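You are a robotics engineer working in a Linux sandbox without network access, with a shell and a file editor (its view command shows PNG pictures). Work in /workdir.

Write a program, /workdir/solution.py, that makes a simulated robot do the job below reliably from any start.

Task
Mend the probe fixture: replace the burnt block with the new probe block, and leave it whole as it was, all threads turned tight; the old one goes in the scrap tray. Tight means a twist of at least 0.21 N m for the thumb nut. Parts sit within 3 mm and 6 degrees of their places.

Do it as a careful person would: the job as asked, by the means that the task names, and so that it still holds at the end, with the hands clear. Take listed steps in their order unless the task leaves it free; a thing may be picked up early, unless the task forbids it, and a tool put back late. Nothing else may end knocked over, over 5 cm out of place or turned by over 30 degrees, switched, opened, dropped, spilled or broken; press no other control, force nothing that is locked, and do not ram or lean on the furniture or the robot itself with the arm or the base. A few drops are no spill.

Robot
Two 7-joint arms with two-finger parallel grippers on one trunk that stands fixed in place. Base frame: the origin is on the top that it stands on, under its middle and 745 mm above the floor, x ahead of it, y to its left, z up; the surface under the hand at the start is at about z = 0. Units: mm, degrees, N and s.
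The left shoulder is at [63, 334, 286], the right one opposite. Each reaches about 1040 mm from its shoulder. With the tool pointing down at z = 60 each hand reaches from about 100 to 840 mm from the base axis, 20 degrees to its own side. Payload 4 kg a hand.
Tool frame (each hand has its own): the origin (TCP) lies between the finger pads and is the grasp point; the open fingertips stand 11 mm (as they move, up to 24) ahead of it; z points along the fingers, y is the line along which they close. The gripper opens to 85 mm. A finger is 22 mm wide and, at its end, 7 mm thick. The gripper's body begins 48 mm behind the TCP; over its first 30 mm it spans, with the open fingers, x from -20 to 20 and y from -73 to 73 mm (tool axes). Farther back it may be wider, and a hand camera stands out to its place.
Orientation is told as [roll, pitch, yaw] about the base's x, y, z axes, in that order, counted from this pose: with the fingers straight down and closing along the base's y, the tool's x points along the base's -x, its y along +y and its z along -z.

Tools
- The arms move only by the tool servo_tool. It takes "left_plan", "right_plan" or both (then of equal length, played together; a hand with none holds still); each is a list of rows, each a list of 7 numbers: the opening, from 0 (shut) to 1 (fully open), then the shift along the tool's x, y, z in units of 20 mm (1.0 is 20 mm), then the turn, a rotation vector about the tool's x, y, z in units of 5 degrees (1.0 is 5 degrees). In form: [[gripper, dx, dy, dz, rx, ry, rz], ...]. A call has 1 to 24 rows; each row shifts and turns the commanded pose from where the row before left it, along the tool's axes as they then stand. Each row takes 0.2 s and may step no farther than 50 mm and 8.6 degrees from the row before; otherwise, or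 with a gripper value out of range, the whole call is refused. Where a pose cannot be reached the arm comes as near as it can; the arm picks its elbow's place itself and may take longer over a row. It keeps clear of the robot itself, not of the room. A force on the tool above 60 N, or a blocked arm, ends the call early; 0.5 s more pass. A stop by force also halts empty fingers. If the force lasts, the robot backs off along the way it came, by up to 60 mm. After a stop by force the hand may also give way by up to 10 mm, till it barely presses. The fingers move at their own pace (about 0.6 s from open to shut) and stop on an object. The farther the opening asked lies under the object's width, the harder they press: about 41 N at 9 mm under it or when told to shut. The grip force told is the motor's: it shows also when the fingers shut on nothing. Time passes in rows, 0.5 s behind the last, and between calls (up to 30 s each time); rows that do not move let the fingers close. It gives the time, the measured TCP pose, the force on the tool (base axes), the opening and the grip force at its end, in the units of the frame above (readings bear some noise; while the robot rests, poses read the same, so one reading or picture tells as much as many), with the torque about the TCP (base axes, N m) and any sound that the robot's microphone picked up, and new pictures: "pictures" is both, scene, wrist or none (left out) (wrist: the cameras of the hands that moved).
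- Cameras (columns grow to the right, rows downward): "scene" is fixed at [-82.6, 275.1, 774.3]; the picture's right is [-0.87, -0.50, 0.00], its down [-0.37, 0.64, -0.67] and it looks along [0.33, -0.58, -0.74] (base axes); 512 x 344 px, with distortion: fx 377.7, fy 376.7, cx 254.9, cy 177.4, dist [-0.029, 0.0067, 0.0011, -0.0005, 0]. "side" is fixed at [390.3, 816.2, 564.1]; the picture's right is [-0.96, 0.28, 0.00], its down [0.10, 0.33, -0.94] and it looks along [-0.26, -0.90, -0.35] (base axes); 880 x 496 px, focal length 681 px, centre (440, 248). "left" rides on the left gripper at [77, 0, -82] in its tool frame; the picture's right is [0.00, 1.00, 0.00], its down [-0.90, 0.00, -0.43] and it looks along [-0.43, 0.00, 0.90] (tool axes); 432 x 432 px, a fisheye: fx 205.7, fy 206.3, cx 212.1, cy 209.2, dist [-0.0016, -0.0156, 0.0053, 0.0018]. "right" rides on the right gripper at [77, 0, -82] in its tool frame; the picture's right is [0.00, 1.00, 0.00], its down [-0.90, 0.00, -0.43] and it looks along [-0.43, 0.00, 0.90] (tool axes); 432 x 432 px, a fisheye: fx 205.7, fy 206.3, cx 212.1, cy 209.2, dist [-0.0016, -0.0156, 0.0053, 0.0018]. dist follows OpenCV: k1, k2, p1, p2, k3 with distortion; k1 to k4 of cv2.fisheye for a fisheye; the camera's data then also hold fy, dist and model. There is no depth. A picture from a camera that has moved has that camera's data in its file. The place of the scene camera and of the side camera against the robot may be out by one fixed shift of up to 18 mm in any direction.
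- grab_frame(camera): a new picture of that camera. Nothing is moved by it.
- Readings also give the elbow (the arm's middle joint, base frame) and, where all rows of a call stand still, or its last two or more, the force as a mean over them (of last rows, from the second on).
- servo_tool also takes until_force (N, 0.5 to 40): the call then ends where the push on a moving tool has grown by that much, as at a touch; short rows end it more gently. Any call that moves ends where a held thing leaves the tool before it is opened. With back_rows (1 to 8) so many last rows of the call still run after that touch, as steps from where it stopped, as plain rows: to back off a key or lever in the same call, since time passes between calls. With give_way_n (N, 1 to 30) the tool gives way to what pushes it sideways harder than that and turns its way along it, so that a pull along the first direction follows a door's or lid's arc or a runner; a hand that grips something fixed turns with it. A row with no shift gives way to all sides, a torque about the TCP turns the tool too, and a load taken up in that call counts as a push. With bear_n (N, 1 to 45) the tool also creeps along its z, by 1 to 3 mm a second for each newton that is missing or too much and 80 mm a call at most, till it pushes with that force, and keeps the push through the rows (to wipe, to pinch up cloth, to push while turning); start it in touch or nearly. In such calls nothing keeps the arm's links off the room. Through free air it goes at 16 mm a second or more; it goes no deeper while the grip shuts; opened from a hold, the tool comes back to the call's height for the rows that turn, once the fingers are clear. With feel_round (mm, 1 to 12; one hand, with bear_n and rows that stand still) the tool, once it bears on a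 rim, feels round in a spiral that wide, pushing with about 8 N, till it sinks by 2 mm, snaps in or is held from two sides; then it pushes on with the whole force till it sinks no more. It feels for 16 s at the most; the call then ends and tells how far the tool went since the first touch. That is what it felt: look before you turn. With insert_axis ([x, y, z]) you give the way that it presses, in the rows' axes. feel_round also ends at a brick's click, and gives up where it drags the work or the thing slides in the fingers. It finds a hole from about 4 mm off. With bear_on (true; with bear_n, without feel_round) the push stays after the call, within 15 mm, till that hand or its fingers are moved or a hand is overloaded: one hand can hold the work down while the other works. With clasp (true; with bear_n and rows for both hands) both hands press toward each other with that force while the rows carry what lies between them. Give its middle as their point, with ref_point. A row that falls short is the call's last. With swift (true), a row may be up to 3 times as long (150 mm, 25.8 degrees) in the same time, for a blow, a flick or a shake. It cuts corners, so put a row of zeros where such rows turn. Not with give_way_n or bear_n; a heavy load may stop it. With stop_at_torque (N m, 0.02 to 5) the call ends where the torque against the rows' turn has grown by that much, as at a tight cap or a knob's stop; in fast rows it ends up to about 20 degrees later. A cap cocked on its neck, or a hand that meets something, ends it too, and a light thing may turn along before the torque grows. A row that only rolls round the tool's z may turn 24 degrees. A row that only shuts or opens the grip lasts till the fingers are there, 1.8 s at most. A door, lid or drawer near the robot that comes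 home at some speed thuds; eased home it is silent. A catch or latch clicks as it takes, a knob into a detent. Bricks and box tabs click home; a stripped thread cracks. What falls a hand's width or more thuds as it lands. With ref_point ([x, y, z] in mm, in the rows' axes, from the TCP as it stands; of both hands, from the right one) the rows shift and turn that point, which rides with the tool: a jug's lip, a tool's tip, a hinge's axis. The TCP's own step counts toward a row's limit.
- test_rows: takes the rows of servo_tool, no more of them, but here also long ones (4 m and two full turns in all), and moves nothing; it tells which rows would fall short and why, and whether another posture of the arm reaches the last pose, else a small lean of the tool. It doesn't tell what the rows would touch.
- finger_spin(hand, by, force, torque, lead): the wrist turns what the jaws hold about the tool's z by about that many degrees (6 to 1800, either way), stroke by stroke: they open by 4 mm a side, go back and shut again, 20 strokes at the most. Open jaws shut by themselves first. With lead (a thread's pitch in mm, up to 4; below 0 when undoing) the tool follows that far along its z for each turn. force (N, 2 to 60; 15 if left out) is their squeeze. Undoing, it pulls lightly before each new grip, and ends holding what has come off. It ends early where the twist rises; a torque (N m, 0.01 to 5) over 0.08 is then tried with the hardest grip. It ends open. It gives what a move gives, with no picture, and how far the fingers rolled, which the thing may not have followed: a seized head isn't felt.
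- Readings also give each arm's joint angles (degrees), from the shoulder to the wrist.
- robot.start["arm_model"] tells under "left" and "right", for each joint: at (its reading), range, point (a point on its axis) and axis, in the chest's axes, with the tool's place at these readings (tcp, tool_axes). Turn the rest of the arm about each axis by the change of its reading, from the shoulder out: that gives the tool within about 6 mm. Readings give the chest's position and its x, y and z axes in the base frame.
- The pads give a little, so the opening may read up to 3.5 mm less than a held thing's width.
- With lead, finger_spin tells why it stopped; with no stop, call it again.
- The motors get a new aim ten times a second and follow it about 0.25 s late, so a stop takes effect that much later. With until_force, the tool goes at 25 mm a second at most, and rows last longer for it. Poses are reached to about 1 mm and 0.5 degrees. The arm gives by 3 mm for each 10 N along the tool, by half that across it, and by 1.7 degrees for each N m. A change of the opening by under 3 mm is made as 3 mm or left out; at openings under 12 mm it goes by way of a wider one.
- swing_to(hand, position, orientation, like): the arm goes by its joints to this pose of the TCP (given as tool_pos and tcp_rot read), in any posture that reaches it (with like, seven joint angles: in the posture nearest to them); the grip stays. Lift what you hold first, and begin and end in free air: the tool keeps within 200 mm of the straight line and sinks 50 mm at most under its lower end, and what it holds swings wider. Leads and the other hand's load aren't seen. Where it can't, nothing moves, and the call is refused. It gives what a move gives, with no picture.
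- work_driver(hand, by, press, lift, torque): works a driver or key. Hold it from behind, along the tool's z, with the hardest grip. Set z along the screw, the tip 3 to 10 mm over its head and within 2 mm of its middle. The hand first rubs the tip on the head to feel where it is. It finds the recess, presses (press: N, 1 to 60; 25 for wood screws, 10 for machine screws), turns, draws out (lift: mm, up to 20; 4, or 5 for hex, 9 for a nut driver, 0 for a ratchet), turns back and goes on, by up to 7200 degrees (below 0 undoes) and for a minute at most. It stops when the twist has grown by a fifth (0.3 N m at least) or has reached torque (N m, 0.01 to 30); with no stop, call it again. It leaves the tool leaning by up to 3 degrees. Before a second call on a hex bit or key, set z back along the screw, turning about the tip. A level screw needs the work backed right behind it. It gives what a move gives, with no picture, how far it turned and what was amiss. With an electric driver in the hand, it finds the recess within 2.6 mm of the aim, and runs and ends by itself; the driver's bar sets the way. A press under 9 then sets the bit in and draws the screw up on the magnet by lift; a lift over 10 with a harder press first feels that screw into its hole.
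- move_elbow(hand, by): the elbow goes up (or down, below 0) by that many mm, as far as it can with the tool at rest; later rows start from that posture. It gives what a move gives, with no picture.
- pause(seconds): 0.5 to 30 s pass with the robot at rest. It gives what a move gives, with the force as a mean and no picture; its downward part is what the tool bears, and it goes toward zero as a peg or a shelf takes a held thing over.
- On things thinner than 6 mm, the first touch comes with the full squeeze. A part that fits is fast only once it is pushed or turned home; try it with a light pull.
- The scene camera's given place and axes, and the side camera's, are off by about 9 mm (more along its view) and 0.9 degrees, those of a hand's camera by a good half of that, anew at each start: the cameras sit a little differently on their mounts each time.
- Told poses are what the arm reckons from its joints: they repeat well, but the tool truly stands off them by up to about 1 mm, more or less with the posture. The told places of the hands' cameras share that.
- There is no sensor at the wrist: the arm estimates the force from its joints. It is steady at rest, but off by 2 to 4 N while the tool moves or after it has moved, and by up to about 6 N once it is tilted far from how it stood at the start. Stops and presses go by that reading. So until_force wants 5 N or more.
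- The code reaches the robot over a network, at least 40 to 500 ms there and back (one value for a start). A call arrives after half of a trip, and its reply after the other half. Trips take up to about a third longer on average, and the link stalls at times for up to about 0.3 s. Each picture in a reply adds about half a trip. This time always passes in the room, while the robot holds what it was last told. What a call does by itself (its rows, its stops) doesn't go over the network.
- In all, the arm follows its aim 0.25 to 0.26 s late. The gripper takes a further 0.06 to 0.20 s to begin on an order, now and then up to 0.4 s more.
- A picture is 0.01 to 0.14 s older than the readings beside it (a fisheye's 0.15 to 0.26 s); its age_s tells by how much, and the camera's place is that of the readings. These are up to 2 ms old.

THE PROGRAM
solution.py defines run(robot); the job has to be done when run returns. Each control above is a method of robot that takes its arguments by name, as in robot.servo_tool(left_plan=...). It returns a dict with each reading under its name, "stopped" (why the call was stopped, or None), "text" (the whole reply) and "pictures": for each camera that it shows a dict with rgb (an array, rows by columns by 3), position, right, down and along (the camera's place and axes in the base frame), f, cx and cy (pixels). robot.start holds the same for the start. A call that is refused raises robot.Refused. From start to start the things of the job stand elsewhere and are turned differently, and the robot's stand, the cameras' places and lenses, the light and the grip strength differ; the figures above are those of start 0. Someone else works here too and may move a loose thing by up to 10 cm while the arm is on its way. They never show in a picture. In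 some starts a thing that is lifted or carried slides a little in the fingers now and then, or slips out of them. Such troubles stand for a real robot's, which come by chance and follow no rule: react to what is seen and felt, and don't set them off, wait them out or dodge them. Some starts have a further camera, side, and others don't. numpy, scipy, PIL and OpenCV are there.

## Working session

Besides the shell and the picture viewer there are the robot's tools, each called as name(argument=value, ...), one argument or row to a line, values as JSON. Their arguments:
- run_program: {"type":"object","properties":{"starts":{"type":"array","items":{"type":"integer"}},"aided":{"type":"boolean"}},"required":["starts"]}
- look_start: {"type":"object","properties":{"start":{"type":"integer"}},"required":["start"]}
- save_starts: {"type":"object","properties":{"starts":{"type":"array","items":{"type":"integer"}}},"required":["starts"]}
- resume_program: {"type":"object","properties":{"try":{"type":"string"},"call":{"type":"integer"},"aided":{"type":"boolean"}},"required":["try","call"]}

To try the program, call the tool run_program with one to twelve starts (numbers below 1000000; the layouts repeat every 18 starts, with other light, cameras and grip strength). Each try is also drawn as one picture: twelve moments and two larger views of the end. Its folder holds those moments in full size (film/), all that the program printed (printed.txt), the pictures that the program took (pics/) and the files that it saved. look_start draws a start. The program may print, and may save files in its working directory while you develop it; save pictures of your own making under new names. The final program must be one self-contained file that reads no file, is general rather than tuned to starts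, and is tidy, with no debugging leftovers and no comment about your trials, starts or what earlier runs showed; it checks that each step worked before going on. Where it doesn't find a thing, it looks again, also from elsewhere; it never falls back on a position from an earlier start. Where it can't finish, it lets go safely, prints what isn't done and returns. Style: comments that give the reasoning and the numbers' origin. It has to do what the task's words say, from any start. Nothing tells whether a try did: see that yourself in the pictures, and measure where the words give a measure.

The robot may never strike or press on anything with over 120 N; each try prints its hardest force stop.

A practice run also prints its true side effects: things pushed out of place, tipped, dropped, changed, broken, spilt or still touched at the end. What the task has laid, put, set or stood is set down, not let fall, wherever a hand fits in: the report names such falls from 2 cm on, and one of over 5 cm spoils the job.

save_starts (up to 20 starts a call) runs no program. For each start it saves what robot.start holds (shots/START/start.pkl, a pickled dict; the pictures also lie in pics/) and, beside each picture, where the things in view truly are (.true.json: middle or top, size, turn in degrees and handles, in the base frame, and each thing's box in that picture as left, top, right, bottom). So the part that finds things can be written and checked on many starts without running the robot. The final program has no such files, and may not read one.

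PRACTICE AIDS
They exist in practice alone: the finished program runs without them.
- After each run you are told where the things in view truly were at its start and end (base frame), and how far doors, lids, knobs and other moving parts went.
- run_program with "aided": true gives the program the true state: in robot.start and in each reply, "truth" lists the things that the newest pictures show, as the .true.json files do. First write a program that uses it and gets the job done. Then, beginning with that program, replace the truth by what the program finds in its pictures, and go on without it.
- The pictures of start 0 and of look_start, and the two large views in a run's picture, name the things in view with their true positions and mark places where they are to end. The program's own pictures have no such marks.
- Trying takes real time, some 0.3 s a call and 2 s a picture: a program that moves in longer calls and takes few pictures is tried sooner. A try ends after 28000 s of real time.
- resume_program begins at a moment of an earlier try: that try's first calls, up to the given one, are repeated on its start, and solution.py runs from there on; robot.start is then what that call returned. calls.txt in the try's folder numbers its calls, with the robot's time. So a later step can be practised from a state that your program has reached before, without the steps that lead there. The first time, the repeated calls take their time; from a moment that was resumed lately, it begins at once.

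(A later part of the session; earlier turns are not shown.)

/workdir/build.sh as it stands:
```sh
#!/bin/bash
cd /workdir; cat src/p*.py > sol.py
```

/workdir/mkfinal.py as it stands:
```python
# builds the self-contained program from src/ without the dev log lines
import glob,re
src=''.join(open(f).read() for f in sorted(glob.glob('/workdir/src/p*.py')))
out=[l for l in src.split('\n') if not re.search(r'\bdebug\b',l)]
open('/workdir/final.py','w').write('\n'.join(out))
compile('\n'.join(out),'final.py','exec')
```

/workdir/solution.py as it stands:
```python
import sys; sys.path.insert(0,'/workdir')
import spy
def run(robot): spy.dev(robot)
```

```bash
cd /workdir; ./build.sh; python mkfinal.py; awk 'length>120' final.py; wc final.py; cp final.py solution.py; sed -n 1,420p final.py
```

```text
  2084  14636 111713 final.py
"""Mends the probe fixture.

Both thumb nuts and the guide plate are taken off and laid on the mat, the burnt block goes into
the scrap tray, and the new block, the plate and the nuts go on in that order, the nuts turned
tight. One arm works at a time. Every part is measured from close by before it is gripped and again
in the fingers before it is put down; one that has been moved or has slipped out is looked for.
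"""

import collections
import contextlib
import functools
import itertools
import operator
import re

import cv2
import numpy as np
from scipy import ndimage
from scipy.sparse import csgraph
from scipy.spatial.transform import Rotation

# ---------------------------------------------------------------------------------------------
# Geometry. Millimetres and degrees, in the robot's base frame unless said otherwise.

DOWN = np.diag([-1.0, 1.0, -1.0])  # the tool's axes at roll = pitch = yaw = 0
UP = np.array([0.0, 0.0, 1.0])
first = operator.itemgetter(0)


def turn(vector):
    """Rotation matrix of a rotation vector."""
    return Rotation.from_rotvec(vector, degrees=True).as_matrix()


def turn_of(matrix):
    return Rotation.from_matrix(matrix).as_rotvec(degrees=True)


def wrap(angle, period=360.0):
    return (angle + period / 2) % period - period / 2


def bearing(vector):
    return np.degrees(np.arctan2(vector[..., 1], vector[..., 0]))


def norm(vectors):
    return np.linalg.norm(vectors, axis=-1)


class Pose:
    """A frame: p is its origin and the columns of R are its axes. Both may be stacks of many."""

    def __init__(self, p=(0, 0, 0), R=np.eye(3)):
        self.p, self.R = np.array(p, float), np.array(R, float)

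    def __matmul__(self, other):
        return Pose(self.p + self.R @ other.p, self.R @ other.R)

    def __call__(self, points):
        return np.asarray(points, float) @ self.R.swapaxes(-1, -2) + (self.p if self.p.ndim == 1 else self.p[:, None])

    @staticmethod
    def stack(poses):
        return Pose([pose.p for pose in poses], [pose.R for pose in poses])

    def inverse(self):
        return Pose(-self.R.T @ self.p, self.R.T)

    def moved(self, shift):
        return Pose(self.p + shift, self.R)

    def at_height(self, z):
        return Pose([self.p[0], self.p[1], z], self.R)

    def spun(self, angle):
        """Turned about the vertical through its origin."""
        return Pose(self.p, turn([0, 0, angle]) @ self.R)

    def nudged(self, six):
        """Shifted along and turned about its own axes."""
        return self @ Pose(six[:3], turn(six[3:]))

    def toward(self, other, share):
        shift, rotation = (np.multiply.outer(share, way) for way in (other.p - self.p, turn_of(self.R.T @ other.R)))
        return Pose(self.p + shift, self.R @ turn(rotation))

    def gap(self, other):
        """Distance and angle to another pose."""
        return float(norm(other.p - self.p)), float(norm(turn_of(self.R.T @ other.R)))

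    @property
    def yaw(self):
        """Heading of the x axis. For a tool, which points down, it is read off the y axis, to hold in a lean too."""
        return np.where(self.R[..., 2, 2] < -0.3, wrap(bearing(self.R[..., 1]) + 90), bearing(self.R[..., 0]))[()]

    @property
    def tilt(self):
        return float(np.degrees(np.arccos(np.clip(self.R[2, 2], -1, 1))))


def flat(x, y, z, yaw):
    return Pose([x, y, z], turn([0, 0, yaw]))


def hand_down(x, y, z, yaw, lean=0.0):
    """Tool pose with the fingers down and the camera standing out toward yaw.

    A positive lean tips the wrist toward the camera's side; the fingers still close level.
    """
    return Pose([x, y, z], turn([0, 0, yaw]) @ turn([0, lean, 0]) @ np.diag([1.0, -1.0, -1.0]))


def level_grid(xs, ys, z):
    return np.stack(np.meshgrid(xs, ys, z, indexing="ij"), -1)[:, :, 0]


def level_steps(lengths):
    """Steps of these lengths in eight directions."""
    return [turn([0, 0, yaw])[:, 0] * length for length in lengths for yaw in range(0, 360, 45)]


def box_points(low, high, step):
    """Points on the faces of a box, at most a step apart."""
    axes = [np.linspace(a, b, int(np.ceil(abs(b - a) / step)) + 1) for a, b in zip(low, high)]
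    grid = np.stack(np.meshgrid(*axes, indexing="ij"), -1).reshape(-1, 3)
    return grid[((grid == low) | (grid == high)).any(1)]


def robust_fit(residuals, spread, scale, start=0.0):
    """Parameters that make the residuals small; each is held to zero by its prior spread.

    Residuals well over scale count little (Cauchy weights), so a few false edges do no harm.
    """
    spread = np.asarray(spread, float)
    x, free = np.zeros(len(spread)) + start, np.flatnonzero(spread)
    for _ in range(6):
        r = residuals(x)
        J = np.column_stack([(residuals(x + 0.01 * np.eye(len(x))[i]) - r) / 0.01 for i in free])
        w = 1 / (scale ** 2 + r ** 2)
        prior = spread[free] ** -2.0
        x[free] -= np.linalg.solve(J.T @ (w[:, None] * J) + np.diag(prior), J.T @ (w * r) + prior * x[free])
    return x


# ---------------------------------------------------------------------------------------------
# The parts and the hand. Sizes and heights are those of the fixture's parts as measured.

STUD_X = 62.0      # the two studs stand this far from the fixture's middle
STUD_TOP = 63.0    # their tips, which are narrower than the thread below
NUT_PITCH = 1.25
NUT_TRAVEL = 2200  # degrees from tight to free
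TRAY_FLOOR = 4.0
TRAY_WALL = 6.0


class Shape:
    """An upright box or disc with its origin in the middle of its underside.

    colour names its pixel class. Each of its contrasts weighs red, green and blue so that the shape is
    brighter than something it may be seen against. reach is its height with what sticks out of its top.
    """

    def __init__(self, size, colour=None, contrasts=(), reach=None, disc=False, holes=()):
        self.size, self.colour, self.contrasts, self.disc = np.array(size, float), colour, contrasts, disc
        self.height, self.reach = size[2], reach or size[2]
        self.half = self.size[:2] / 2
        self.hull = box_points([*-self.half, 0], [*self.half, self.reach], 12)
        self.symmetry = range(0, 360, 30 if disc else 180)  # turns that leave it as it was
        self.halo = 1.0 if disc else 0.1  # pixels by which its edges may be off; a nut's chamfer is bright or dark
        # Points on the edges of the top, and the normals that point off it. The sides are too
        # dark to be told from the mat.
        rim = self.circle(0, self.half[0], 28) if disc else self.rectangle(*self.half)
        edges = rim + [(point, -out) for x in holes for point, out in self.circle(x, 4.3, 14)]
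        self.points = np.array([point for point, _ in edges]) + self.height * UP
        self.points[len(rim):, 2] = self.reach if disc else self.height
        self.normals = np.array([out for _, out in edges])
        # A box's long sides fit also when it is shifted along them, and a nut's rim also when it
        # is upside down. So the ends and the hole are judged apart.
        self.telling = np.arange(len(edges)) >= len(rim) if disc else np.abs(self.normals[:, 0]) > 0.5
        self.inner = (self.points - 2.5 * self.normals)[:len(rim):2]  # just inside the rim
        self.skin, self.facing = self.faces(self.size)

    @staticmethod
    def faces(size):
        """Points all over a box, and their normals, as long as the share of its top that each stands for."""
        counts, points, normals = np.ceil(size / [15, 5, 4]).astype(int), [], []
        for axis, way in itertools.product(range(3), (-1, 1)):
            spans = [(np.arange(count) + 0.5) / count - 0.5 for count in counts]
            spans[axis] = [way / 2]
            face = np.array(list(itertools.product(*spans)))
            points += list((face + UP / 2) * size)
            normals += [np.eye(3)[axis] * way * size[2] / size[axis] / len(face)] * len(face)
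        return np.array(points), np.array(normals)

    @staticmethod
    def circle(x, radius, count):
        outs = [np.array([np.cos(a), np.sin(a), 0]) for a in np.arange(count) * 2 * np.pi / count]
        return [(radius * out + [x, 0, 0], out) for out in outs]

    @staticmethod
    def rectangle(a, b):
        along = [np.linspace(3 - h, h - 3, int(h / 2.5)) for h in (a, b)]
        return ([(np.array([x, s * b, 0]), np.array([0.0, s, 0])) for s in (-1, 1) for x in along[0]]
                + [(np.array([s * a, y, 0]), np.array([s, 0.0, 0])) for s in (-1, 1) for y in along[1]])

    def outside(self, points):
        """How far points of its own frame lie outside its footprint; below zero they are inside."""
        if self.disc:
            return norm(points[..., :2]) - self.half[0]
        d = np.abs(points[..., :2]) - self.half
        return norm(np.maximum(d, 0)) + np.minimum(d.max(-1), 0)


BASE = Shape((200, 100, 12), "blue", [(-0.4, -0.4, 1.2)])
BLOCK = Shape((150, 40, 16), "cream", [(1, -0.2, -0.2)], reach=30, holes=(-STUD_X, STUD_X))
PLATE = Shape((150, 48, 10), "white", [(1, -0.2, -0.2)], holes=(-STUD_X, STUD_X))
BLOCK_SIDE = Shape((150, 16, 40), BLOCK.colour)  # lying on its side, with the pins toward y
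BLOCK_OVER = Shape((150, 40, 30), BLOCK.colour)  # standing on its pins
PLATE_SIDE = Shape((150, 10, 48), PLATE.colour)
NUT = Shape((30, 30, 16), "yellow", [(1, 0, -1.05), (1.2, -0.5, -0.3)], disc=True, holes=(0,))  # dull, or in glare
# A nut has a collar under its head. Upside down the head lies lower, and the collar lifts the hole.
NUT_OVER = Shape((30, 30, 10.5), NUT.colour, NUT.contrasts, reach=16, disc=True, holes=(0,))
NUT_RIM = Shape((10.5, 29, 29), NUT.colour)  # its head as it stands on a flat, with the collar toward x
# Its skin has a point for each 30 mm2, or 1/23 of its top. They lie on rings of (radius, z, count, way up):
# around the head and the collar, and on their faces.
NUT_RINGS = ((15, 2.6, 16, 0), (15, 7.9, 16, 0), (8, 13.2, 8, 0),
             (12.5, 0, 14, -1), (7, 0, 8, -1), (12, 10.5, 16, 1), (6.3, 16, 6, 1))
NUT_OVER.skin, NUT_OVER.facing = np.swapaxes([(point + z * UP, (up * UP if up else out) / 23)
                                              for radius, z, count, up in NUT_RINGS
                                              for point, out in Shape.circle(0, radius, count)], 0, 1)
TRAY = Shape((200, 120, 40), "yellow", [(1.2, -0.5, -0.5)])
PEDESTAL = Shape((144, 27, 24))  # it stands on the base and bears the block
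STUD = Shape((9, 9, STUD_TOP), disc=True)
NUTS = (NUT, NUT_OVER, NUT_RIM)
ON_SIDE = {BLOCK: BLOCK_SIDE, PLATE: PLATE_SIDE}
ON_EDGE = (BLOCK_SIDE, BLOCK_OVER, PLATE_SIDE, NUT_RIM)
SEAT = {BLOCK: 24.0, PLATE: 40.0, **dict.fromkeys(NUTS, 50.0)}  # the height of each part's underside on the fixture


def headroom(points, bodies, margin=1.5):
    """How high the points are over those (shape, pose) bodies that they are above or next to."""
    least = np.inf
    for shape, pose in bodies:
        local = pose.inverse()(points)
        d = shape.outside(local)
        over = (d < margin) & (d > (-TRAY_WALL - margin if shape is TRAY else -np.inf))
        least = min(least, local[over, 2].min(initial=np.inf) - shape.reach)
    return least


def depth_in(points, bodies):
    """How deep points lie in the bench, or in or under one of these (shape, pose) bodies."""
    depth = np.maximum(-points[..., 2], 0)
    for shape, pose in bodies:
        if shape is not TRAY:
            local = pose.inverse()(points)
            depth = np.maximum(depth, np.minimum(-shape.outside(local), shape.height - local[..., 2]))
    return depth


def fingertip(width):
    """How far the fingertips stand ahead of the TCP: they swing on 57 mm links as they close."""
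    return 24.3 - 57 + np.sqrt(57 ** 2 - ((width - 13) / 2) ** 2)


def hand_boxes(width):
    """The hand in tool axes as boxes (low corner, high corner), with the fingers this far apart."""
    y, tip = width / 2, fingertip(width)
    boxes = [([-20, -25, -78], [20, 25, -54]),       # palm
             ([-42, -55, -160], [42, 55, -72]),      # gripper body
             ([-75, -20, -115], [-42, 20, -70]),     # box on the far side
             ([42, -22, -140], [95, 22, -66]),       # hand camera
             ([42, -48, -185], [88, 48, -135]),      # the arm's own camera
             ([-50, -50, -260], [50, 50, -160]),     # wrist tube
             ([-70, -70, -370], [70, 70, -260])]     # wrist joint
    for low, high in (([-11, y, tip - 38], [11, y + 8, tip]),               # pad
                      ([-9, y + 8, tip - 38], [9, y + 14, tip - 4]),        # its holder
                      ([-16, y, -48], [16, y + 26, tip - 38]),              # links
                      ([-20, 25, -78], [20, 62 + y / 4, -48])):             # knuckle
        boxes += [(low, high), ([low[0], -high[1], low[2]], [high[0], -low[1], high[2]])]
    return boxes


@functools.cache
def hand_points(width):
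    """Points on the hand; on the fingers they are so close that no stud passes between them."""
    return np.vstack([box_points(low, high, 8 if high[2] > 0 else 12 if high[2] > -100 else 30)
                      for low, high in hand_boxes(width)])


def load_of(shape, grip):
    """Points on the hand and on what it holds, in tool axes."""
    return [hand_points(shape.size[1]), grip.inverse()(shape.hull)]


class Thing:
    """A part or the tray, with its pose and its place.

    The place is "fixture", "tray" or "mat" for a thing that lies there as it should, "stud" for a
    nut that is on its thread but not tight, "astray" for a part that has fallen onto something or
    stands on edge, "hand" while it is held and None while it is lost.
    """

    def __init__(self, name, shape, home=None):
        self.name, self.home = name, home
        self.shape = self.upright = shape  # after a fall it may lie as another shape
        self.pose = self.place = None
        self.stud = 0.0       # a nut's place along the fixture
        self.grip = None      # while it is held: the tool's pose in the thing's frame
        self.direct = False   # whether that grip serves to take it home
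        self.stops = []       # where it was picked up without getting home from there
        self.tried = []       # the tool's poses in the tries to grip it since it was last lifted
        self.decoys = []      # where it seemed to be, but no hand could get at it
        self.unfit = set()    # arms that turned out to have no room to work on it


# ---------------------------------------------------------------------------------------------
# Seeing. Only the hand cameras are used: they come close, and their errors can be measured.

MAT = np.array([0.58, 1.0, 0.67])  # the mat's red, green and blue; pictures are balanced to it
MOUNT_SPREAD = [4, 4, 4, 0.5, 0.5, 0.5]  # the task gives 5 mm and half a degree for a hand camera
Edges = collections.namedtuple("Edges", "shape points pixels normals found visible")


class View:
    """A fisheye picture from an arm's camera, balanced and sorted into colour classes."""

    def __init__(self, picture, arm):
        self.arm, self.lens, self.tool, self.width = arm, picture, arm.pose, arm.width
        axes = np.column_stack([picture[key] for key in ("right", "down", "along")])
        self.told = Pose(picture["position"], Rotation.from_matrix(axes).as_matrix())
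        rgb = picture["rgb"].astype(np.float32) + 2
        smooth = cv2.GaussianBlur(rgb, (0, 0), 0.8)
        greenish = (smooth[..., 1] > 1.2 * smooth[..., ::2].max(-1)) & (smooth[..., 1] > 30)
        mat = np.median(smooth[greenish], 0) if greenish.sum() > 500 else 100 * MAT
        arm.casts.append(mat / mat[1])  # glare pales the mat in one picture, but the camera's cast stays
        gain = MAT / (mat[1] * np.median(arm.casts, 0))
        self.rgb = (rgb * gain).astype(np.float32)
        r, g, b = np.moveaxis(np.log(smooth * gain), -1, 0)
        red, blue = r - g, b - g
        # Log ratios to green: mat -0.54 and -0.40, base -0.18 and 0.11, block 0.07 and -0.30,
        # plate 0.01 and -0.07, tray and nuts 0.21 and -1.2. The limits lie between them. Brass
        # that mirrors the mat is no longer red, but still lacks blue.
        self.classes = {"green": (red < -0.2) & (blue < -0.13) & (g > -1.3),
                        "blue": (red < -0.03) & (blue > -0.03) & (g > -0.7),
                        "cream": (red > -0.15) & (red - blue > 0.22) & (blue > -0.65) & (g > -1),
                        "white": (np.abs(red) < 0.12) & (blue > -0.2) & (g > 0.25),
                        "yellow": (red > -0.03) & (blue < -0.5) & (g > -0.8) | (blue < -0.7),
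                        "pale": (np.abs(red) < 0.18) & (np.abs(blue + 0.1) < 0.18) & (g > -0.2)}
        self.bleached = (np.abs(red) < 0.15) & (blue > -0.65) & (g > 0.1)  # as glare leaves any part's top
        rows, columns = np.indices(g.shape)
        self.clear = np.hypot(rows - g.shape[0] / 2, columns - g.shape[1] / 2) < 0.485 * g.shape[0]
        boxes = hand_boxes(self.width)
        for low, high in boxes[:2] + boxes[-8:]:
            self.clear &= ~self.cover(self.tool(box_points(low, high, 20)), 2)

    @property
    def camera(self):
        return self.told.nudged(self.arm.mount)

    def project(self, points, camera=None):
        x, y, z = np.moveaxis((camera or self.camera).inverse()(points), -1, 0)
        radius = np.hypot(x, y) + 1e-9
        angle = np.arctan2(radius, z)
        bent = angle * np.polyval([*self.lens["dist"][::-1], 1], np.minimum(angle, 1.3) ** 2) / radius
        return np.stack([self.lens["cx"] + self.lens["f"] * x * bent, self.lens["cy"] + self.lens["fy"] * y * bent], -1)

    def ground(self):
        """For each pixel, where its ray meets the bench."""
        rows, columns = np.indices(self.clear.shape)
        x, y = (columns - self.lens["cx"]) / self.lens["f"], (rows - self.lens["cy"]) / self.lens["fy"]
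        angle = np.hypot(x, y) + 1e-9  # the lens bends that by under 1 %
        rays = np.dstack([x, y, angle / np.tan(angle)]) @ self.camera.R.T
        return self.camera.p + rays * (self.camera.p[2] / np.maximum(-rays[..., 2:], 0.01))

    def cover(self, points, grow):
        """The pixels that a convex body hides, and so many more around them."""
        mask = np.zeros(self.rgb.shape[:2], np.uint8)
        cv2.fillConvexPoly(mask, cv2.convexHull(np.round(self.project(points)).astype(np.int32)), 1)
        return cv2.dilate(mask, cv2.getStructuringElement(cv2.MORPH_ELLIPSE, (2 * grow + 1,) * 2)) > 0

    @staticmethod
    def sample(image, pixels):
        columns, rows = np.moveaxis(pixels, -1, 0)
        return ndimage.map_coordinates(image.astype(np.float32), [rows, columns], order=1)

    def covers(self, bodies, grow=2):
        """The pixels that the hand or these (shape, pose) bodies take up."""
        return np.any([~self.clear] + [self.cover(pose(shape.hull), grow) for shape, pose in bodies], 0)


def find_edges(view, shape, pose, search, contrast):
    """The shape's edges in a picture, within so many pixels of where the pose puts them.

    Gives for each of the shape's edge points the pixel found, the edge's normal there, whether it
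    was found and whether it is in view.
    """
    points = shape.points
    if shape is TRAY:  # its sides are as yellow as its rim, so one that faces the camera ends at its foot
        facing = ((pose.inverse()(view.camera.p) - points) * shape.normals).sum(1) > 0
        points = points - np.outer(facing, shape.height * UP)
    pixels = view.project(pose(points))
    tangent = view.project(pose(points + 0.5 * np.cross(UP, shape.normals))) - pixels
    normal = tangent[:, ::-1] * [1, -1] / norm(tangent)[:, None]
    normal *= np.sign((normal * (view.project(pose(points + 0.5 * shape.normals)) - pixels)).sum(1))[:, None]
    steps = np.arange(-search - 1.5, search + 1.6, 0.5)
    line = pixels[:, None] + steps[:, None] * normal[:, None]
    profile = view.sample(view.rgb @ np.float32(contrast), line)
    drop = profile[:, :-4] - profile[:, 4:]  # over 2 pixels, about the blur of an edge
    steps = steps[2:-2]
    best = np.argmax((drop * np.exp(-(steps / search) ** 2))[:, 1:-1], 1) + 1
    before, peak, after = (drop[np.arange(len(best)), best + i] for i in (-1, 0, 1))
    offset = steps[best] + 0.25 * np.clip((after - before) / np.maximum(2 * peak - before - after, 1e-6), -2, 2)
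    visible = view.sample(view.clear, pixels) > 0.9
    found = visible & (peak > 0.1) & (np.abs(offset) < search)  # the mat's grain makes drops under 0.05
    return Edges(shape, points, pixels + offset[:, None] * normal, normal, found, visible)


def edge_errors(view, edges, pose, camera):
```

run_program(
  starts=[1063,1064,1065,1066,1067,1068,1069,1070,1071,1072,1073,1074],
)

```text
start 1063: the program ran to its end; ended at 935 s after 380 calls; force stops 0; side effects: none; picture: runs/043_start1063/film.png
truly, at the start (base frame, mm): probe block middle [152.0, 46.0, 15.0], turned 51.0 degrees; guide plate middle [177.0, -265.0, 45.0], turned -90.0 degrees; thumb nut middle [177.0, -203.0, 58.0], turned -90.0 degrees; thumb nut middle [177.0, -327.0, 58.0], turned -90.0 degrees; burnt block middle [177.0, -265.0, 39.0], turned -90.0 degrees; scrap tray top [129.0, -573.0, 4.0], turned -62.0 degrees; small pin carton middle [537.0, -765.0, 50.0], turned -89.0 degrees; small probe carton middle [547.0, 155.0, 50.0], turned -86.0 degrees; leaflet middle [371.0, -310.0, 133.0], turned -81.0 degrees; scrap tray middle [129.0, -573.0, 20.0], turned -62.0 degrees
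truly, at the end (base frame, mm): probe block middle [177.0, -265.0, 39.0], turned 90.0 degrees; guide plate middle [178.0, -265.0, 45.0], turned -90.0 degrees; thumb nut middle [177.0, -203.0, 58.0], turned -170.0 degrees; thumb nut middle [177.0, -327.0, 58.0], turned -97.0 degrees; burnt block middle [129.0, -574.0, 19.0], turned 118.0 degrees; scrap tray top [129.0, -573.0, 4.0], turned -62.0 degrees; long red sleeve middle [129.0, 329.0, 20.0], turned -90.0 degrees; leaflet middle [386.0, 565.0, 133.0], turned -90.0 degrees; small probe carton middle [547.0, 155.0, 50.0], turned -86.0 degrees
The thumb nut is on the mat.
The thumb nut is on the mat.
The guide plate is on the mat.
The burnt block is in the tray.
The probe block is on the fixture.
The guide plate is on the fixture.
Trouble with the thumb nut: stopped in row 12 (left hand): the held thing left the tool; the commanded pose is now the measured one.
The thumb nut has come tight; the twist read up to 0.56 N m.
The thumb nut is on the fixture.
The thumb nut has come tight; the twist read up to 0.54 N m.
The thumb nut is on the fixture.
The fixture is mended.

start 1064: the program ran to its end; ended at 624 s after 262 calls; force stops 0; side effects: none; picture: runs/043_start1064/film.png
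truly, at the start (base frame, mm): probe block middle [154.0, 152.0, 15.0], turned -4.0 degrees; guide plate middle [177.0, -165.0, 45.0], turned -90.0 degrees; thumb nut middle [177.0, -103.0, 58.0], turned -90.0 degrees; thumb nut middle [177.0, -227.0, 58.0], turned -90.0 degrees; burnt block middle [177.0, -165.0, 39.0], turned -90.0 degrees; scrap tray top [226.0, -447.0, 4.0], turned -59.0 degrees; leaflet middle [470.0, -125.0, 133.0], turned -94.0 degrees; small pin carton middle [537.0, -665.0, 50.0], turned -89.0 degrees; scrap tray middle [226.0, -447.0, 20.0], turned -59.0 degrees; small probe carton middle [547.0, 255.0, 50.0], turned -86.0 degrees
truly, at the end (base frame, mm): probe block middle [176.0, -164.0, 39.0], turned -90.0 degrees; guide plate middle [176.0, -165.0, 45.0], turned -90.0 degrees; thumb nut middle [177.0, -103.0, 58.0], turned 175.0 degrees; thumb nut middle [177.0, -227.0, 58.0], turned -139.0 degrees; burnt block middle [227.0, -449.0, 19.0], turned -58.0 degrees; scrap tray top [226.0, -447.0, 4.0], turned -59.0 degrees; long red sleeve middle [165.0, 429.0, 20.0], turned -90.0 degrees; long red sleeve middle [165.0, 461.0, 20.0], turned -90.0 degrees; long red sleeve middle [129.0, 429.0, 20.0], turned -90.0 degrees; small probe carton middle [547.0, 255.0, 50.0], turned -86.0 degrees; long red sleeve middle [129.0, 461.0, 20.0], turned -90.0 degrees
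The thumb nut is on the mat.
The thumb nut is on the mat.
The guide plate is on the mat.
The burnt block is in the tray.
The probe block is on the fixture.
The guide plate is on the fixture.
The thumb nut is not where it was last seen.
The thumb nut has come tight; the twist read up to 0.53 N m.
The thumb nut is on the fixture.
The thumb nut has come tight; the twist read up to 0.57 N m.
The thumb nut is on the fixture.
The fixture is mended.

start 1065: the program ran to its end; ended at 810 s after 363 calls; force stops 0; side effects: none; picture: runs/043_start1065/film.png
truly, at the start (base frame, mm): probe block middle [94.0, -112.0, 15.0], turned 10.0 degrees; guide plate middle [177.0, -265.0, 45.0], turned -90.0 degrees; thumb nut middle [177.0, -203.0, 58.0], turned -90.0 degrees; thumb nut middle [177.0, -327.0, 58.0], turned -90.0 degrees; burnt block middle [177.0, -265.0, 39.0], turned -90.0 degrees; scrap tray top [118.0, -539.0, 4.0], turned -69.0 degrees; leaflet middle [404.0, -191.0, 133.0], turned -109.0 degrees; small probe carton middle [547.0, 155.0, 50.0], turned -86.0 degrees; small pin carton middle [537.0, -765.0, 50.0], turned -89.0 degrees; scrap tray middle [118.0, -539.0, 20.0], turned -69.0 degrees
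truly, at the end (base frame, mm): probe block middle [176.0, -265.0, 39.0], turned 90.0 degrees; guide plate middle [177.0, -265.0, 45.0], turned -89.0 degrees; thumb nut middle [177.0, -203.0, 58.0], turned -165.0 degrees; thumb nut middle [177.0, -327.0, 58.0], turned -163.0 degrees; burnt block middle [121.0, -549.0, 19.0], turned 111.0 degrees; scrap tray top [118.0, -539.0, 4.0], turned -69.0 degrees; long red sleeve middle [165.0, 329.0, 20.0], turned -90.0 degrees; long red sleeve middle [165.0, 361.0, 20.0], turned -90.0 degrees; leaflet middle [385.0, 565.0, 133.0], turned -90.0 degrees; small probe carton middle [547.0, 155.0, 50.0], turned -86.0 degrees
The thumb nut is on the mat.
The thumb nut is on the mat.
The guide plate is on the mat.
The burnt block is in the tray.
The probe block is on the fixture.
Trouble with the guide plate: stopped in row 6 (left hand): the held thing left the tool; the commanded pose is now the measured one.
The guide plate is on the fixture.
The thumb nut has come tight; the twist read up to 0.35 N m.
The thumb nut is on the fixture.
The thumb nut has come tight; the twist read up to 0.38 N m.
The thumb nut is on the fixture.
The fixture is mended.

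start 1066: the program ran to its end; ended at 657 s after 313 calls; force stops 0; side effects: none; picture: runs/043_start1066/film.png
truly, at the start (base frame, mm): probe block middle [250.0, 361.0, 15.0], turned -3.0 degrees; guide plate middle [177.0, 135.0, 45.0], turned -90.0 degrees; thumb nut middle [177.0, 197.0, 58.0], turned -90.0 degrees; thumb nut middle [177.0, 73.0, 58.0], turned -90.0 degrees; burnt block middle [177.0, 135.0, 39.0], turned -90.0 degrees; scrap tray top [118.0, -132.0, 4.0], turned -93.0 degrees; leaflet middle [467.0, 78.0, 133.0], turned -102.0 degrees; small probe carton middle [547.0, 555.0, 50.0], turned -86.0 degrees; long red sleeve middle [165.0, 729.0, 20.0], turned -90.0 degrees; leaflet middle [385.0, 965.0, 133.0], turned -90.0 degrees; long red sleeve middle [165.0, 761.0, 20.0], turned -90.0 degrees; scrap tray middle [118.0, -132.0, 20.0], turned -93.0 degrees; long red sleeve middle [129.0, 729.0, 20.0], turned -90.0 degrees; long red sleeve middle [129.0, 761.0, 20.0], turned -90.0 degrees
truly, at the end (base frame, mm): probe block middle [177.0, 134.0, 39.0], turned 90.0 degrees; guide plate middle [177.0, 135.0, 45.0], turned -90.0 degrees; thumb nut middle [177.0, 197.0, 58.0], turned 171.0 degrees; thumb nut middle [177.0, 73.0, 58.0], turned 114.0 degrees; burnt block middle [118.0, -132.0, 19.0], turned -93.0 degrees; scrap tray top [118.0, -132.0, 4.0], turned -93.0 degrees; leaflet middle [467.0, 78.0, 133.0], turned -102.0 degrees; scrap tray middle [118.0, -132.0, 20.0], turned -93.0 degrees
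The thumb nut is on the mat.
The thumb nut is on the mat.
The guide plate is on the mat.
The burnt block is in the tray.
Trouble with the probe block: stopped in row 6 (right hand): the held thing left the tool; the commanded pose is now the measured one.
The probe block is on the fixture.
The guide plate is on the fixture.
Trouble with the thumb nut: stopped in row 5 (right hand): the held thing left the tool; the commanded pose is now the measured one.
The thumb nut has come tight; the twist read up to 0.51 N m.
The thumb nut is on the fixture.
The thumb nut has come tight; the twist read up to 0.45 N m.
The thumb nut is on the fixture.
The fixture is mended.

start 1067: the program ran to its end; ended at 806 s after 349 calls; force stops 0; side effects: none; picture: runs/043_start1067/film.png
truly, at the start (base frame, mm): probe block middle [161.0, -26.0, 15.0], turned -169.0 degrees; guide plate middle [177.0, -265.0, 45.0], turned -90.0 degrees; thumb nut middle [177.0, -203.0, 58.0], turned -90.0 degrees; thumb nut middle [177.0, -327.0, 58.0], turned -90.0 degrees; burnt block middle [177.0, -265.0, 39.0], turned -90.0 degrees; scrap tray top [162.0, -571.0, 4.0], turned -89.0 degrees; small pin carton middle [537.0, -765.0, 50.0], turned -89.0 degrees; leaflet middle [366.0, -341.0, 133.0], turned -85.0 degrees; small probe carton middle [547.0, 155.0, 50.0], turned -86.0 degrees; scrap tray middle [162.0, -571.0, 20.0], turned -89.0 degrees
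truly, at the end (base frame, mm): probe block middle [176.0, -265.0, 39.0], turned 90.0 degrees; guide plate middle [177.0, -265.0, 45.0], turned -90.0 degrees; thumb nut middle [177.0, -203.0, 58.0], turned -164.0 degrees; thumb nut middle [177.0, -327.0, 58.0], turned -174.0 degrees; burnt block middle [162.0, -572.0, 19.0], turned 91.0 degrees; scrap tray top [162.0, -571.0, 4.0], turned -89.0 degrees; long red sleeve middle [165.0, 329.0, 20.0], turned -90.0 degrees; long red sleeve middle [165.0, 361.0, 20.0], turned -90.0 degrees; leaflet middle [385.0, 565.0, 133.0], turned -90.0 degrees; small probe carton middle [547.0, 155.0, 50.0], turned -86.0 degrees
The thumb nut is on the mat.
The thumb nut is on the mat.
The guide plate is on the mat.
Trouble with the burnt block: stopped in row 11 (left hand): the held thing left the tool; the commanded pose is now the measured one.
The burnt block is in the tray.
The probe block is on the fixture.
The guide plate is on the fixture.
The thumb nut has come tight; the twist read up to 0.51 N m.
The thumb nut is on the fixture.
The thumb nut has come tight; the twist read up to 0.51 N m.
The thumb nut is on the fixture.
The fixture is mended.

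start 1068: the program ran to its end; ended at 924 s after 371 calls; force stops 0; side effects: none; picture: runs/043_start1068/film.png
truly, at the start (base frame, mm): probe block middle [195.0, -42.0, 15.0], turned 168.0 degrees; guide plate middle [177.0, -265.0, 45.0], turned -90.0 degrees; thumb nut middle [177.0, -203.0, 58.0], turned -90.0 degrees; thumb nut middle [177.0, -327.0, 58.0], turned -90.0 degrees; burnt block middle [177.0, -265.0, 39.0], turned -90.0 degrees; scrap tray top [123.0, -571.0, 4.0], turned -89.0 degrees; leaflet middle [458.0, -246.0, 133.0], turned -88.0 degrees; small pin carton middle [537.0, -765.0, 50.0], turned -89.0 degrees; small probe carton middle [547.0, 155.0, 50.0], turned -86.0 degrees; scrap tray middle [123.0, -571.0, 20.0], turned -89.0 degrees
truly, at the end (base frame, mm): probe block middle [177.0, -266.0, 39.0], turned 90.0 degrees; guide plate middle [178.0, -266.0, 45.0], turned -90.0 degrees; thumb nut middle [177.0, -203.0, 58.0], turned 14.0 degrees; thumb nut middle [177.0, -327.0, 58.0], turned -131.0 degrees; burnt block middle [124.0, -571.0, 19.0], turned -90.0 degrees; scrap tray top [123.0, -571.0, 4.0], turned -89.0 degrees; long red sleeve middle [165.0, 361.0, 20.0], turned -90.0 degrees; long red sleeve middle [129.0, 329.0, 20.0], turned -90.0 degrees; long red sleeve middle [129.0, 361.0, 20.0], turned -90.0 degrees; leaflet middle [386.0, 565.0, 133.0], turned -90.0 degrees; small probe carton middle [547.0, 155.0, 50.0], turned -86.0 degrees
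The thumb nut is on the mat.
Trouble with the thumb nut: stopped in row 1 (left hand): the held thing left the tool; the commanded pose is now the measured one.
The thumb nut is on the mat.
The guide plate is on the mat.
The burnt block is in the tray.
The probe block is on the fixture.
The guide plate is on the fixture.
The thumb nut has come tight; the twist read up to 0.74 N m.
The thumb nut is on the fixture.
The thumb nut has come tight; the twist read up to 0.63 N m.
The thumb nut is on the fixture.
The fixture is mended.

start 1069: the program ran to its end; ended at 762 s after 362 calls; force stops 0; side effects: none; picture: runs/043_start1069/film.png
truly, at the start (base frame, mm): probe block middle [61.0, -188.0, 15.0], turned 51.0 degrees; guide plate middle [177.0, -265.0, 45.0], turned -90.0 degrees; thumb nut middle [177.0, -203.0, 58.0], turned -90.0 degrees; thumb nut middle [177.0, -327.0, 58.0], turned -90.0 degrees; burnt block middle [177.0, -265.0, 39.0], turned -90.0 degrees; scrap tray top [152.0, -532.0, 4.0], turned -67.0 degrees; leaflet middle [386.0, -303.0, 133.0], turned -94.0 degrees; small pin carton middle [537.0, -765.0, 50.0], turned -89.0 degrees; small probe carton middle [547.0, 155.0, 50.0], turned -86.0 degrees; scrap tray middle [152.0, -532.0, 20.0], turned -67.0 degrees
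truly, at the end (base frame, mm): probe block middle [178.0, -265.0, 39.0], turned 90.0 degrees; guide plate middle [178.0, -266.0, 45.0], turned -90.0 degrees; thumb nut middle [177.0, -203.0, 58.0], turned -131.0 degrees; thumb nut middle [177.0, -327.0, 58.0], turned -175.0 degrees; burnt block middle [152.0, -532.0, 19.0], turned 113.0 degrees; scrap tray top [152.0, -532.0, 4.0], turned -67.0 degrees; leaflet middle [386.0, 565.0, 133.0], turned -90.0 degrees; small probe carton middle [547.0, 155.0, 50.0], turned -86.0 degrees
The thumb nut is on the mat.
The thumb nut is on the mat.
The guide plate is on the mat.
The burnt block is in the tray.
The probe block is on the fixture.
The guide plate is on the fixture.
The thumb nut has come tight; the twist read up to 0.72 N m.
The thumb nut is on the fixture.
The thumb nut has come tight; the twist read up to 0.70 N m.
The thumb nut is on the fixture.
The fixture is mended.

start 1070: the program ran to its end; ended at 658 s after 287 calls; force stops 0; side effects: none; picture: runs/043_start1070/film.png
truly, at the start (base frame, mm): probe block middle [46.0, 114.0, 15.0], turned -166.0 degrees; guide plate middle [177.0, -65.0, 45.0], turned -90.0 degrees; thumb nut middle [177.0, -3.0, 58.0], turned -90.0 degrees; thumb nut middle [177.0, -127.0, 58.0], turned -90.0 degrees; burnt block middle [177.0, -65.0, 39.0], turned -90.0 degrees; scrap tray top [197.0, -371.0, 4.0], turned -95.0 degrees; leaflet middle [372.0, 10.0, 133.0], turned -73.0 degrees; small pin carton middle [537.0, -565.0, 50.0], turned -89.0 degrees; scrap tray middle [197.0, -371.0, 20.0], turned -95.0 degrees
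truly, at the end (base frame, mm): probe block middle [177.0, -65.0, 39.0], turned -90.0 degrees; guide plate middle [177.0, -66.0, 45.0], turned -90.0 degrees; thumb nut middle [177.0, -3.0, 58.0], turned 160.0 degrees; thumb nut middle [177.0, -127.0, 58.0], turned -137.0 degrees; burnt block middle [198.0, -372.0, 19.0], turned -96.0 degrees; scrap tray top [197.0, -371.0, 4.0], turned -95.0 degrees; small probe carton middle [547.0, 355.0, 50.0], turned -86.0 degrees; leaflet middle [372.0, 10.0, 133.0], turned -73.0 degrees; long red sleeve middle [165.0, 529.0, 20.0], turned -90.0 degrees; long red sleeve middle [129.0, 529.0, 20.0], turned -90.0 degrees
The thumb nut is on the mat.
The thumb nut is on the mat.
The guide plate is on the mat.
The burnt block is in the tray.
The probe block is on the fixture.
The guide plate is on the fixture.
The thumb nut has come tight; the twist read up to 0.48 N m.
The thumb nut is on the fixture.
The thumb nut has come tight; the twist read up to 0.65 N m.
The thumb nut is on the fixture.
The fixture is mended.

start 1071: the program ran to its end; ended at 669 s after 328 calls; force stops 0; side effects: none; picture: runs/043_start1071/film.png
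truly, at the start (base frame, mm): probe block middle [73.0, 166.0, 15.0], turned 47.0 degrees; guide plate middle [127.0, -15.0, 45.0], turned -90.0 degrees; thumb nut middle [127.0, 47.0, 58.0], turned -90.0 degrees; thumb nut middle [127.0, -77.0, 58.0], turned -90.0 degrees; burnt block middle [127.0, -15.0, 39.0], turned -90.0 degrees; scrap tray top [212.0, -315.0, 4.0], turned -103.0 degrees; small pin carton middle [487.0, -515.0, 50.0], turned -89.0 degrees; leaflet middle [346.0, 55.0, 133.0], turned -103.0 degrees; scrap tray middle [212.0, -315.0, 20.0], turned -103.0 degrees
truly, at the end (base frame, mm): probe block middle [126.0, -15.0, 39.0], turned 90.0 degrees; guide plate middle [127.0, -15.0, 45.0], turned -90.0 degrees; thumb nut middle [127.0, 47.0, 58.0], turned -162.0 degrees; thumb nut middle [127.0, -77.0, 58.0], turned -113.0 degrees; burnt block middle [212.0, -315.0, 19.0], turned -103.0 degrees; scrap tray top [212.0, -315.0, 4.0], turned -103.0 degrees; leaflet middle [346.0, 55.0, 133.0], turned -103.0 degrees; small probe carton middle [497.0, 405.0, 50.0], turned -86.0 degrees
Trouble with the thumb nut: stopped in row 1 (left hand): the held thing left the tool; the commanded pose is now the measured one.
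The thumb nut is on the mat.
The thumb nut is on the mat.
The guide plate is on the mat.
The burnt block is in the tray.
The probe block is on the fixture.
The guide plate is on the fixture.
The thumb nut has come tight; the twist read up to 0.60 N m.
The thumb nut is on the fixture.
The thumb nut has come tight; the twist read up to 0.65 N m.
The thumb nut is on the fixture.
The fixture is mended.

start 1072: the program ran to its end; ended at 763 s after 332 calls; force stops 0; side effects: none; picture: runs/043_start1072/film.png
truly, at the start (base frame, mm): probe block middle [154.0, -67.0, 15.0], turned 30.0 degrees; guide plate middle [177.0, -265.0, 45.0], turned -90.0 degrees; thumb nut middle [177.0, -203.0, 58.0], turned -90.0 degrees; thumb nut middle [177.0, -327.0, 58.0], turned -90.0 degrees; burnt block middle [177.0, -265.0, 39.0], turned -90.0 degrees; scrap tray top [151.0, -542.0, 4.0], turned -122.0 degrees; leaflet middle [426.0, -347.0, 133.0], turned -107.0 degrees; small pin carton middle [537.0, -765.0, 50.0], turned -89.0 degrees; small probe carton middle [547.0, 155.0, 50.0], turned -86.0 degrees; scrap tray middle [151.0, -542.0, 20.0], turned -122.0 degrees
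truly, at the end (base frame, mm): probe block middle [177.0, -265.0, 39.0], turned 90.0 degrees; guide plate middle [177.0, -265.0, 45.0], turned -90.0 degrees; thumb nut middle [177.0, -203.0, 58.0], turned -161.0 degrees; thumb nut middle [177.0, -327.0, 58.0], turned 176.0 degrees; burnt block middle [150.0, -544.0, 19.0], turned 58.0 degrees; scrap tray top [151.0, -542.0, 4.0], turned -122.0 degrees; leaflet middle [385.0, 565.0, 133.0], turned -90.0 degrees; small probe carton middle [547.0, 155.0, 50.0], turned -86.0 degrees
The thumb nut is on the mat.
The thumb nut is on the mat.
The guide plate is on the mat.
The scrap tray is not where it was last seen.
The burnt block is in the tray.
The probe block is on the fixture.
The guide plate is on the fixture.
The thumb nut has come tight; the twist read up to 0.48 N m.
The thumb nut is on the fixture.
The thumb nut has come tight; the twist read up to 0.46 N m.
The thumb nut is on the fixture.
The fixture is mended.

start 1073: the program ran to its end; ended at 732 s after 347 calls; force stops 0; side effects: none; picture: runs/043_start1073/film.png
truly, at the start (base frame, mm): probe block middle [289.0, 281.0, 15.0], turned -77.0 degrees; guide plate middle [177.0, 135.0, 45.0], turned -90.0 degrees; thumb nut middle [177.0, 197.0, 58.0], turned -90.0 degrees; thumb nut middle [177.0, 73.0, 58.0], turned -90.0 degrees; burnt block middle [177.0, 135.0, 39.0], turned -90.0 degrees; scrap tray top [212.0, -124.0, 4.0], turned -54.0 degrees; leaflet middle [460.0, 163.0, 133.0], turned -85.0 degrees; small probe carton middle [547.0, 555.0, 50.0], turned -86.0 degrees; long red sleeve middle [165.0, 729.0, 20.0], turned -90.0 degrees; scrap tray middle [212.0, -124.0, 20.0], turned -54.0 degrees; long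 red sleeve middle [165.0, 761.0, 20.0], turned -90.0 degrees
truly, at the end (base frame, mm): probe block middle [177.0, 135.0, 39.0], turned -90.0 degrees; guide plate middle [177.0, 136.0, 45.0], turned -90.0 degrees; thumb nut middle [177.0, 197.0, 58.0], turned -160.0 degrees; thumb nut middle [177.0, 73.0, 58.0], turned 171.0 degrees; burnt block middle [212.0, -124.0, 19.0], turned -54.0 degrees; scrap tray top [212.0, -124.0, 4.0], turned -54.0 degrees; scrap tray middle [212.0, -124.0, 20.0], turned -54.0 degrees; leaflet middle [460.0, 163.0, 133.0], turned -85.0 degrees
The thumb nut is on the mat.
The thumb nut is on the mat.
Trouble with the guide plate: stopped in row 7 (right hand): the held thing left the tool; the commanded pose is now the measured one.
The guide plate is on the mat.
The burnt block is in the tray.
Trouble with the probe block: stopped in row 6 (right hand): the held thing left the tool; the commanded pose is now the measured one.
The probe block is on the fixture.
The guide plate is on the fixture.
The thumb nut has come tight; the twist read up to 0.36 N m.
The thumb nut is on the fixture.
The thumb nut has come tight; the twist read up to 0.31 N m.
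The thumb nut is on the fixture.
The fixture is mended.

start 1074: the program ran to its end; ended at 836 s after 376 calls; force stops 0; side effects: none; picture: runs/043_start1074/film.png
truly, at the start (base frame, mm): probe block middle [181.0, -94.0, 15.0], turned -47.0 degrees; guide plate middle [177.0, -265.0, 45.0], turned -90.0 degrees; thumb nut middle [177.0, -203.0, 58.0], turned -90.0 degrees; thumb nut middle [177.0, -327.0, 58.0], turned -90.0 degrees; burnt block middle [177.0, -265.0, 39.0], turned -90.0 degrees; scrap tray top [154.0, -584.0, 4.0], turned -105.0 degrees; small pin carton middle [537.0, -765.0, 50.0], turned -89.0 degrees; leaflet middle [468.0, -223.0, 133.0], turned -108.0 degrees; scrap tray middle [154.0, -584.0, 20.0], turned -105.0 degrees; small probe carton middle [547.0, 155.0, 50.0], turned -86.0 degrees
truly, at the end (base frame, mm): probe block middle [176.0, -265.0, 39.0], turned -90.0 degrees; guide plate middle [177.0, -265.0, 45.0], turned -90.0 degrees; thumb nut middle [177.0, -203.0, 58.0], turned -143.0 degrees; thumb nut middle [177.0, -327.0, 58.0], turned -150.0 degrees; burnt block middle [153.0, -585.0, 19.0], turned 75.0 degrees; scrap tray top [154.0, -584.0, 4.0], turned -105.0 degrees; long red sleeve middle [165.0, 329.0, 20.0], turned -90.0 degrees; long red sleeve middle [129.0, 329.0, 20.0], turned -90.0 degrees; long red sleeve middle [129.0, 361.0, 20.0], turned -90.0 degrees; leaflet middle [386.0, 565.0, 133.0], turned -90.0 degrees; small probe carton middle [547.0, 155.0, 50.0], turned -86.0 degrees
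Trouble with the thumb nut: stopped in row 7 (left hand): the held thing left the tool; the commanded pose is now the measured one.
The thumb nut is on the mat.
The thumb nut is on the mat.
The guide plate is on the mat.
The burnt block is not where it was last seen.
The burnt block is in the tray.
The probe block is on the fixture.
The guide plate is on the fixture.
Trouble with the thumb nut: stopped in row 5 (left hand): the held thing left the tool; the commanded pose is now the measured one.
The thumb nut has come tight; the twist read up to 0.57 N m.
The thumb nut is on the fixture.
The thumb nut has come tight; the twist read up to 0.65 N m.
The thumb nut is on the fixture.
The fixture is mended.
```

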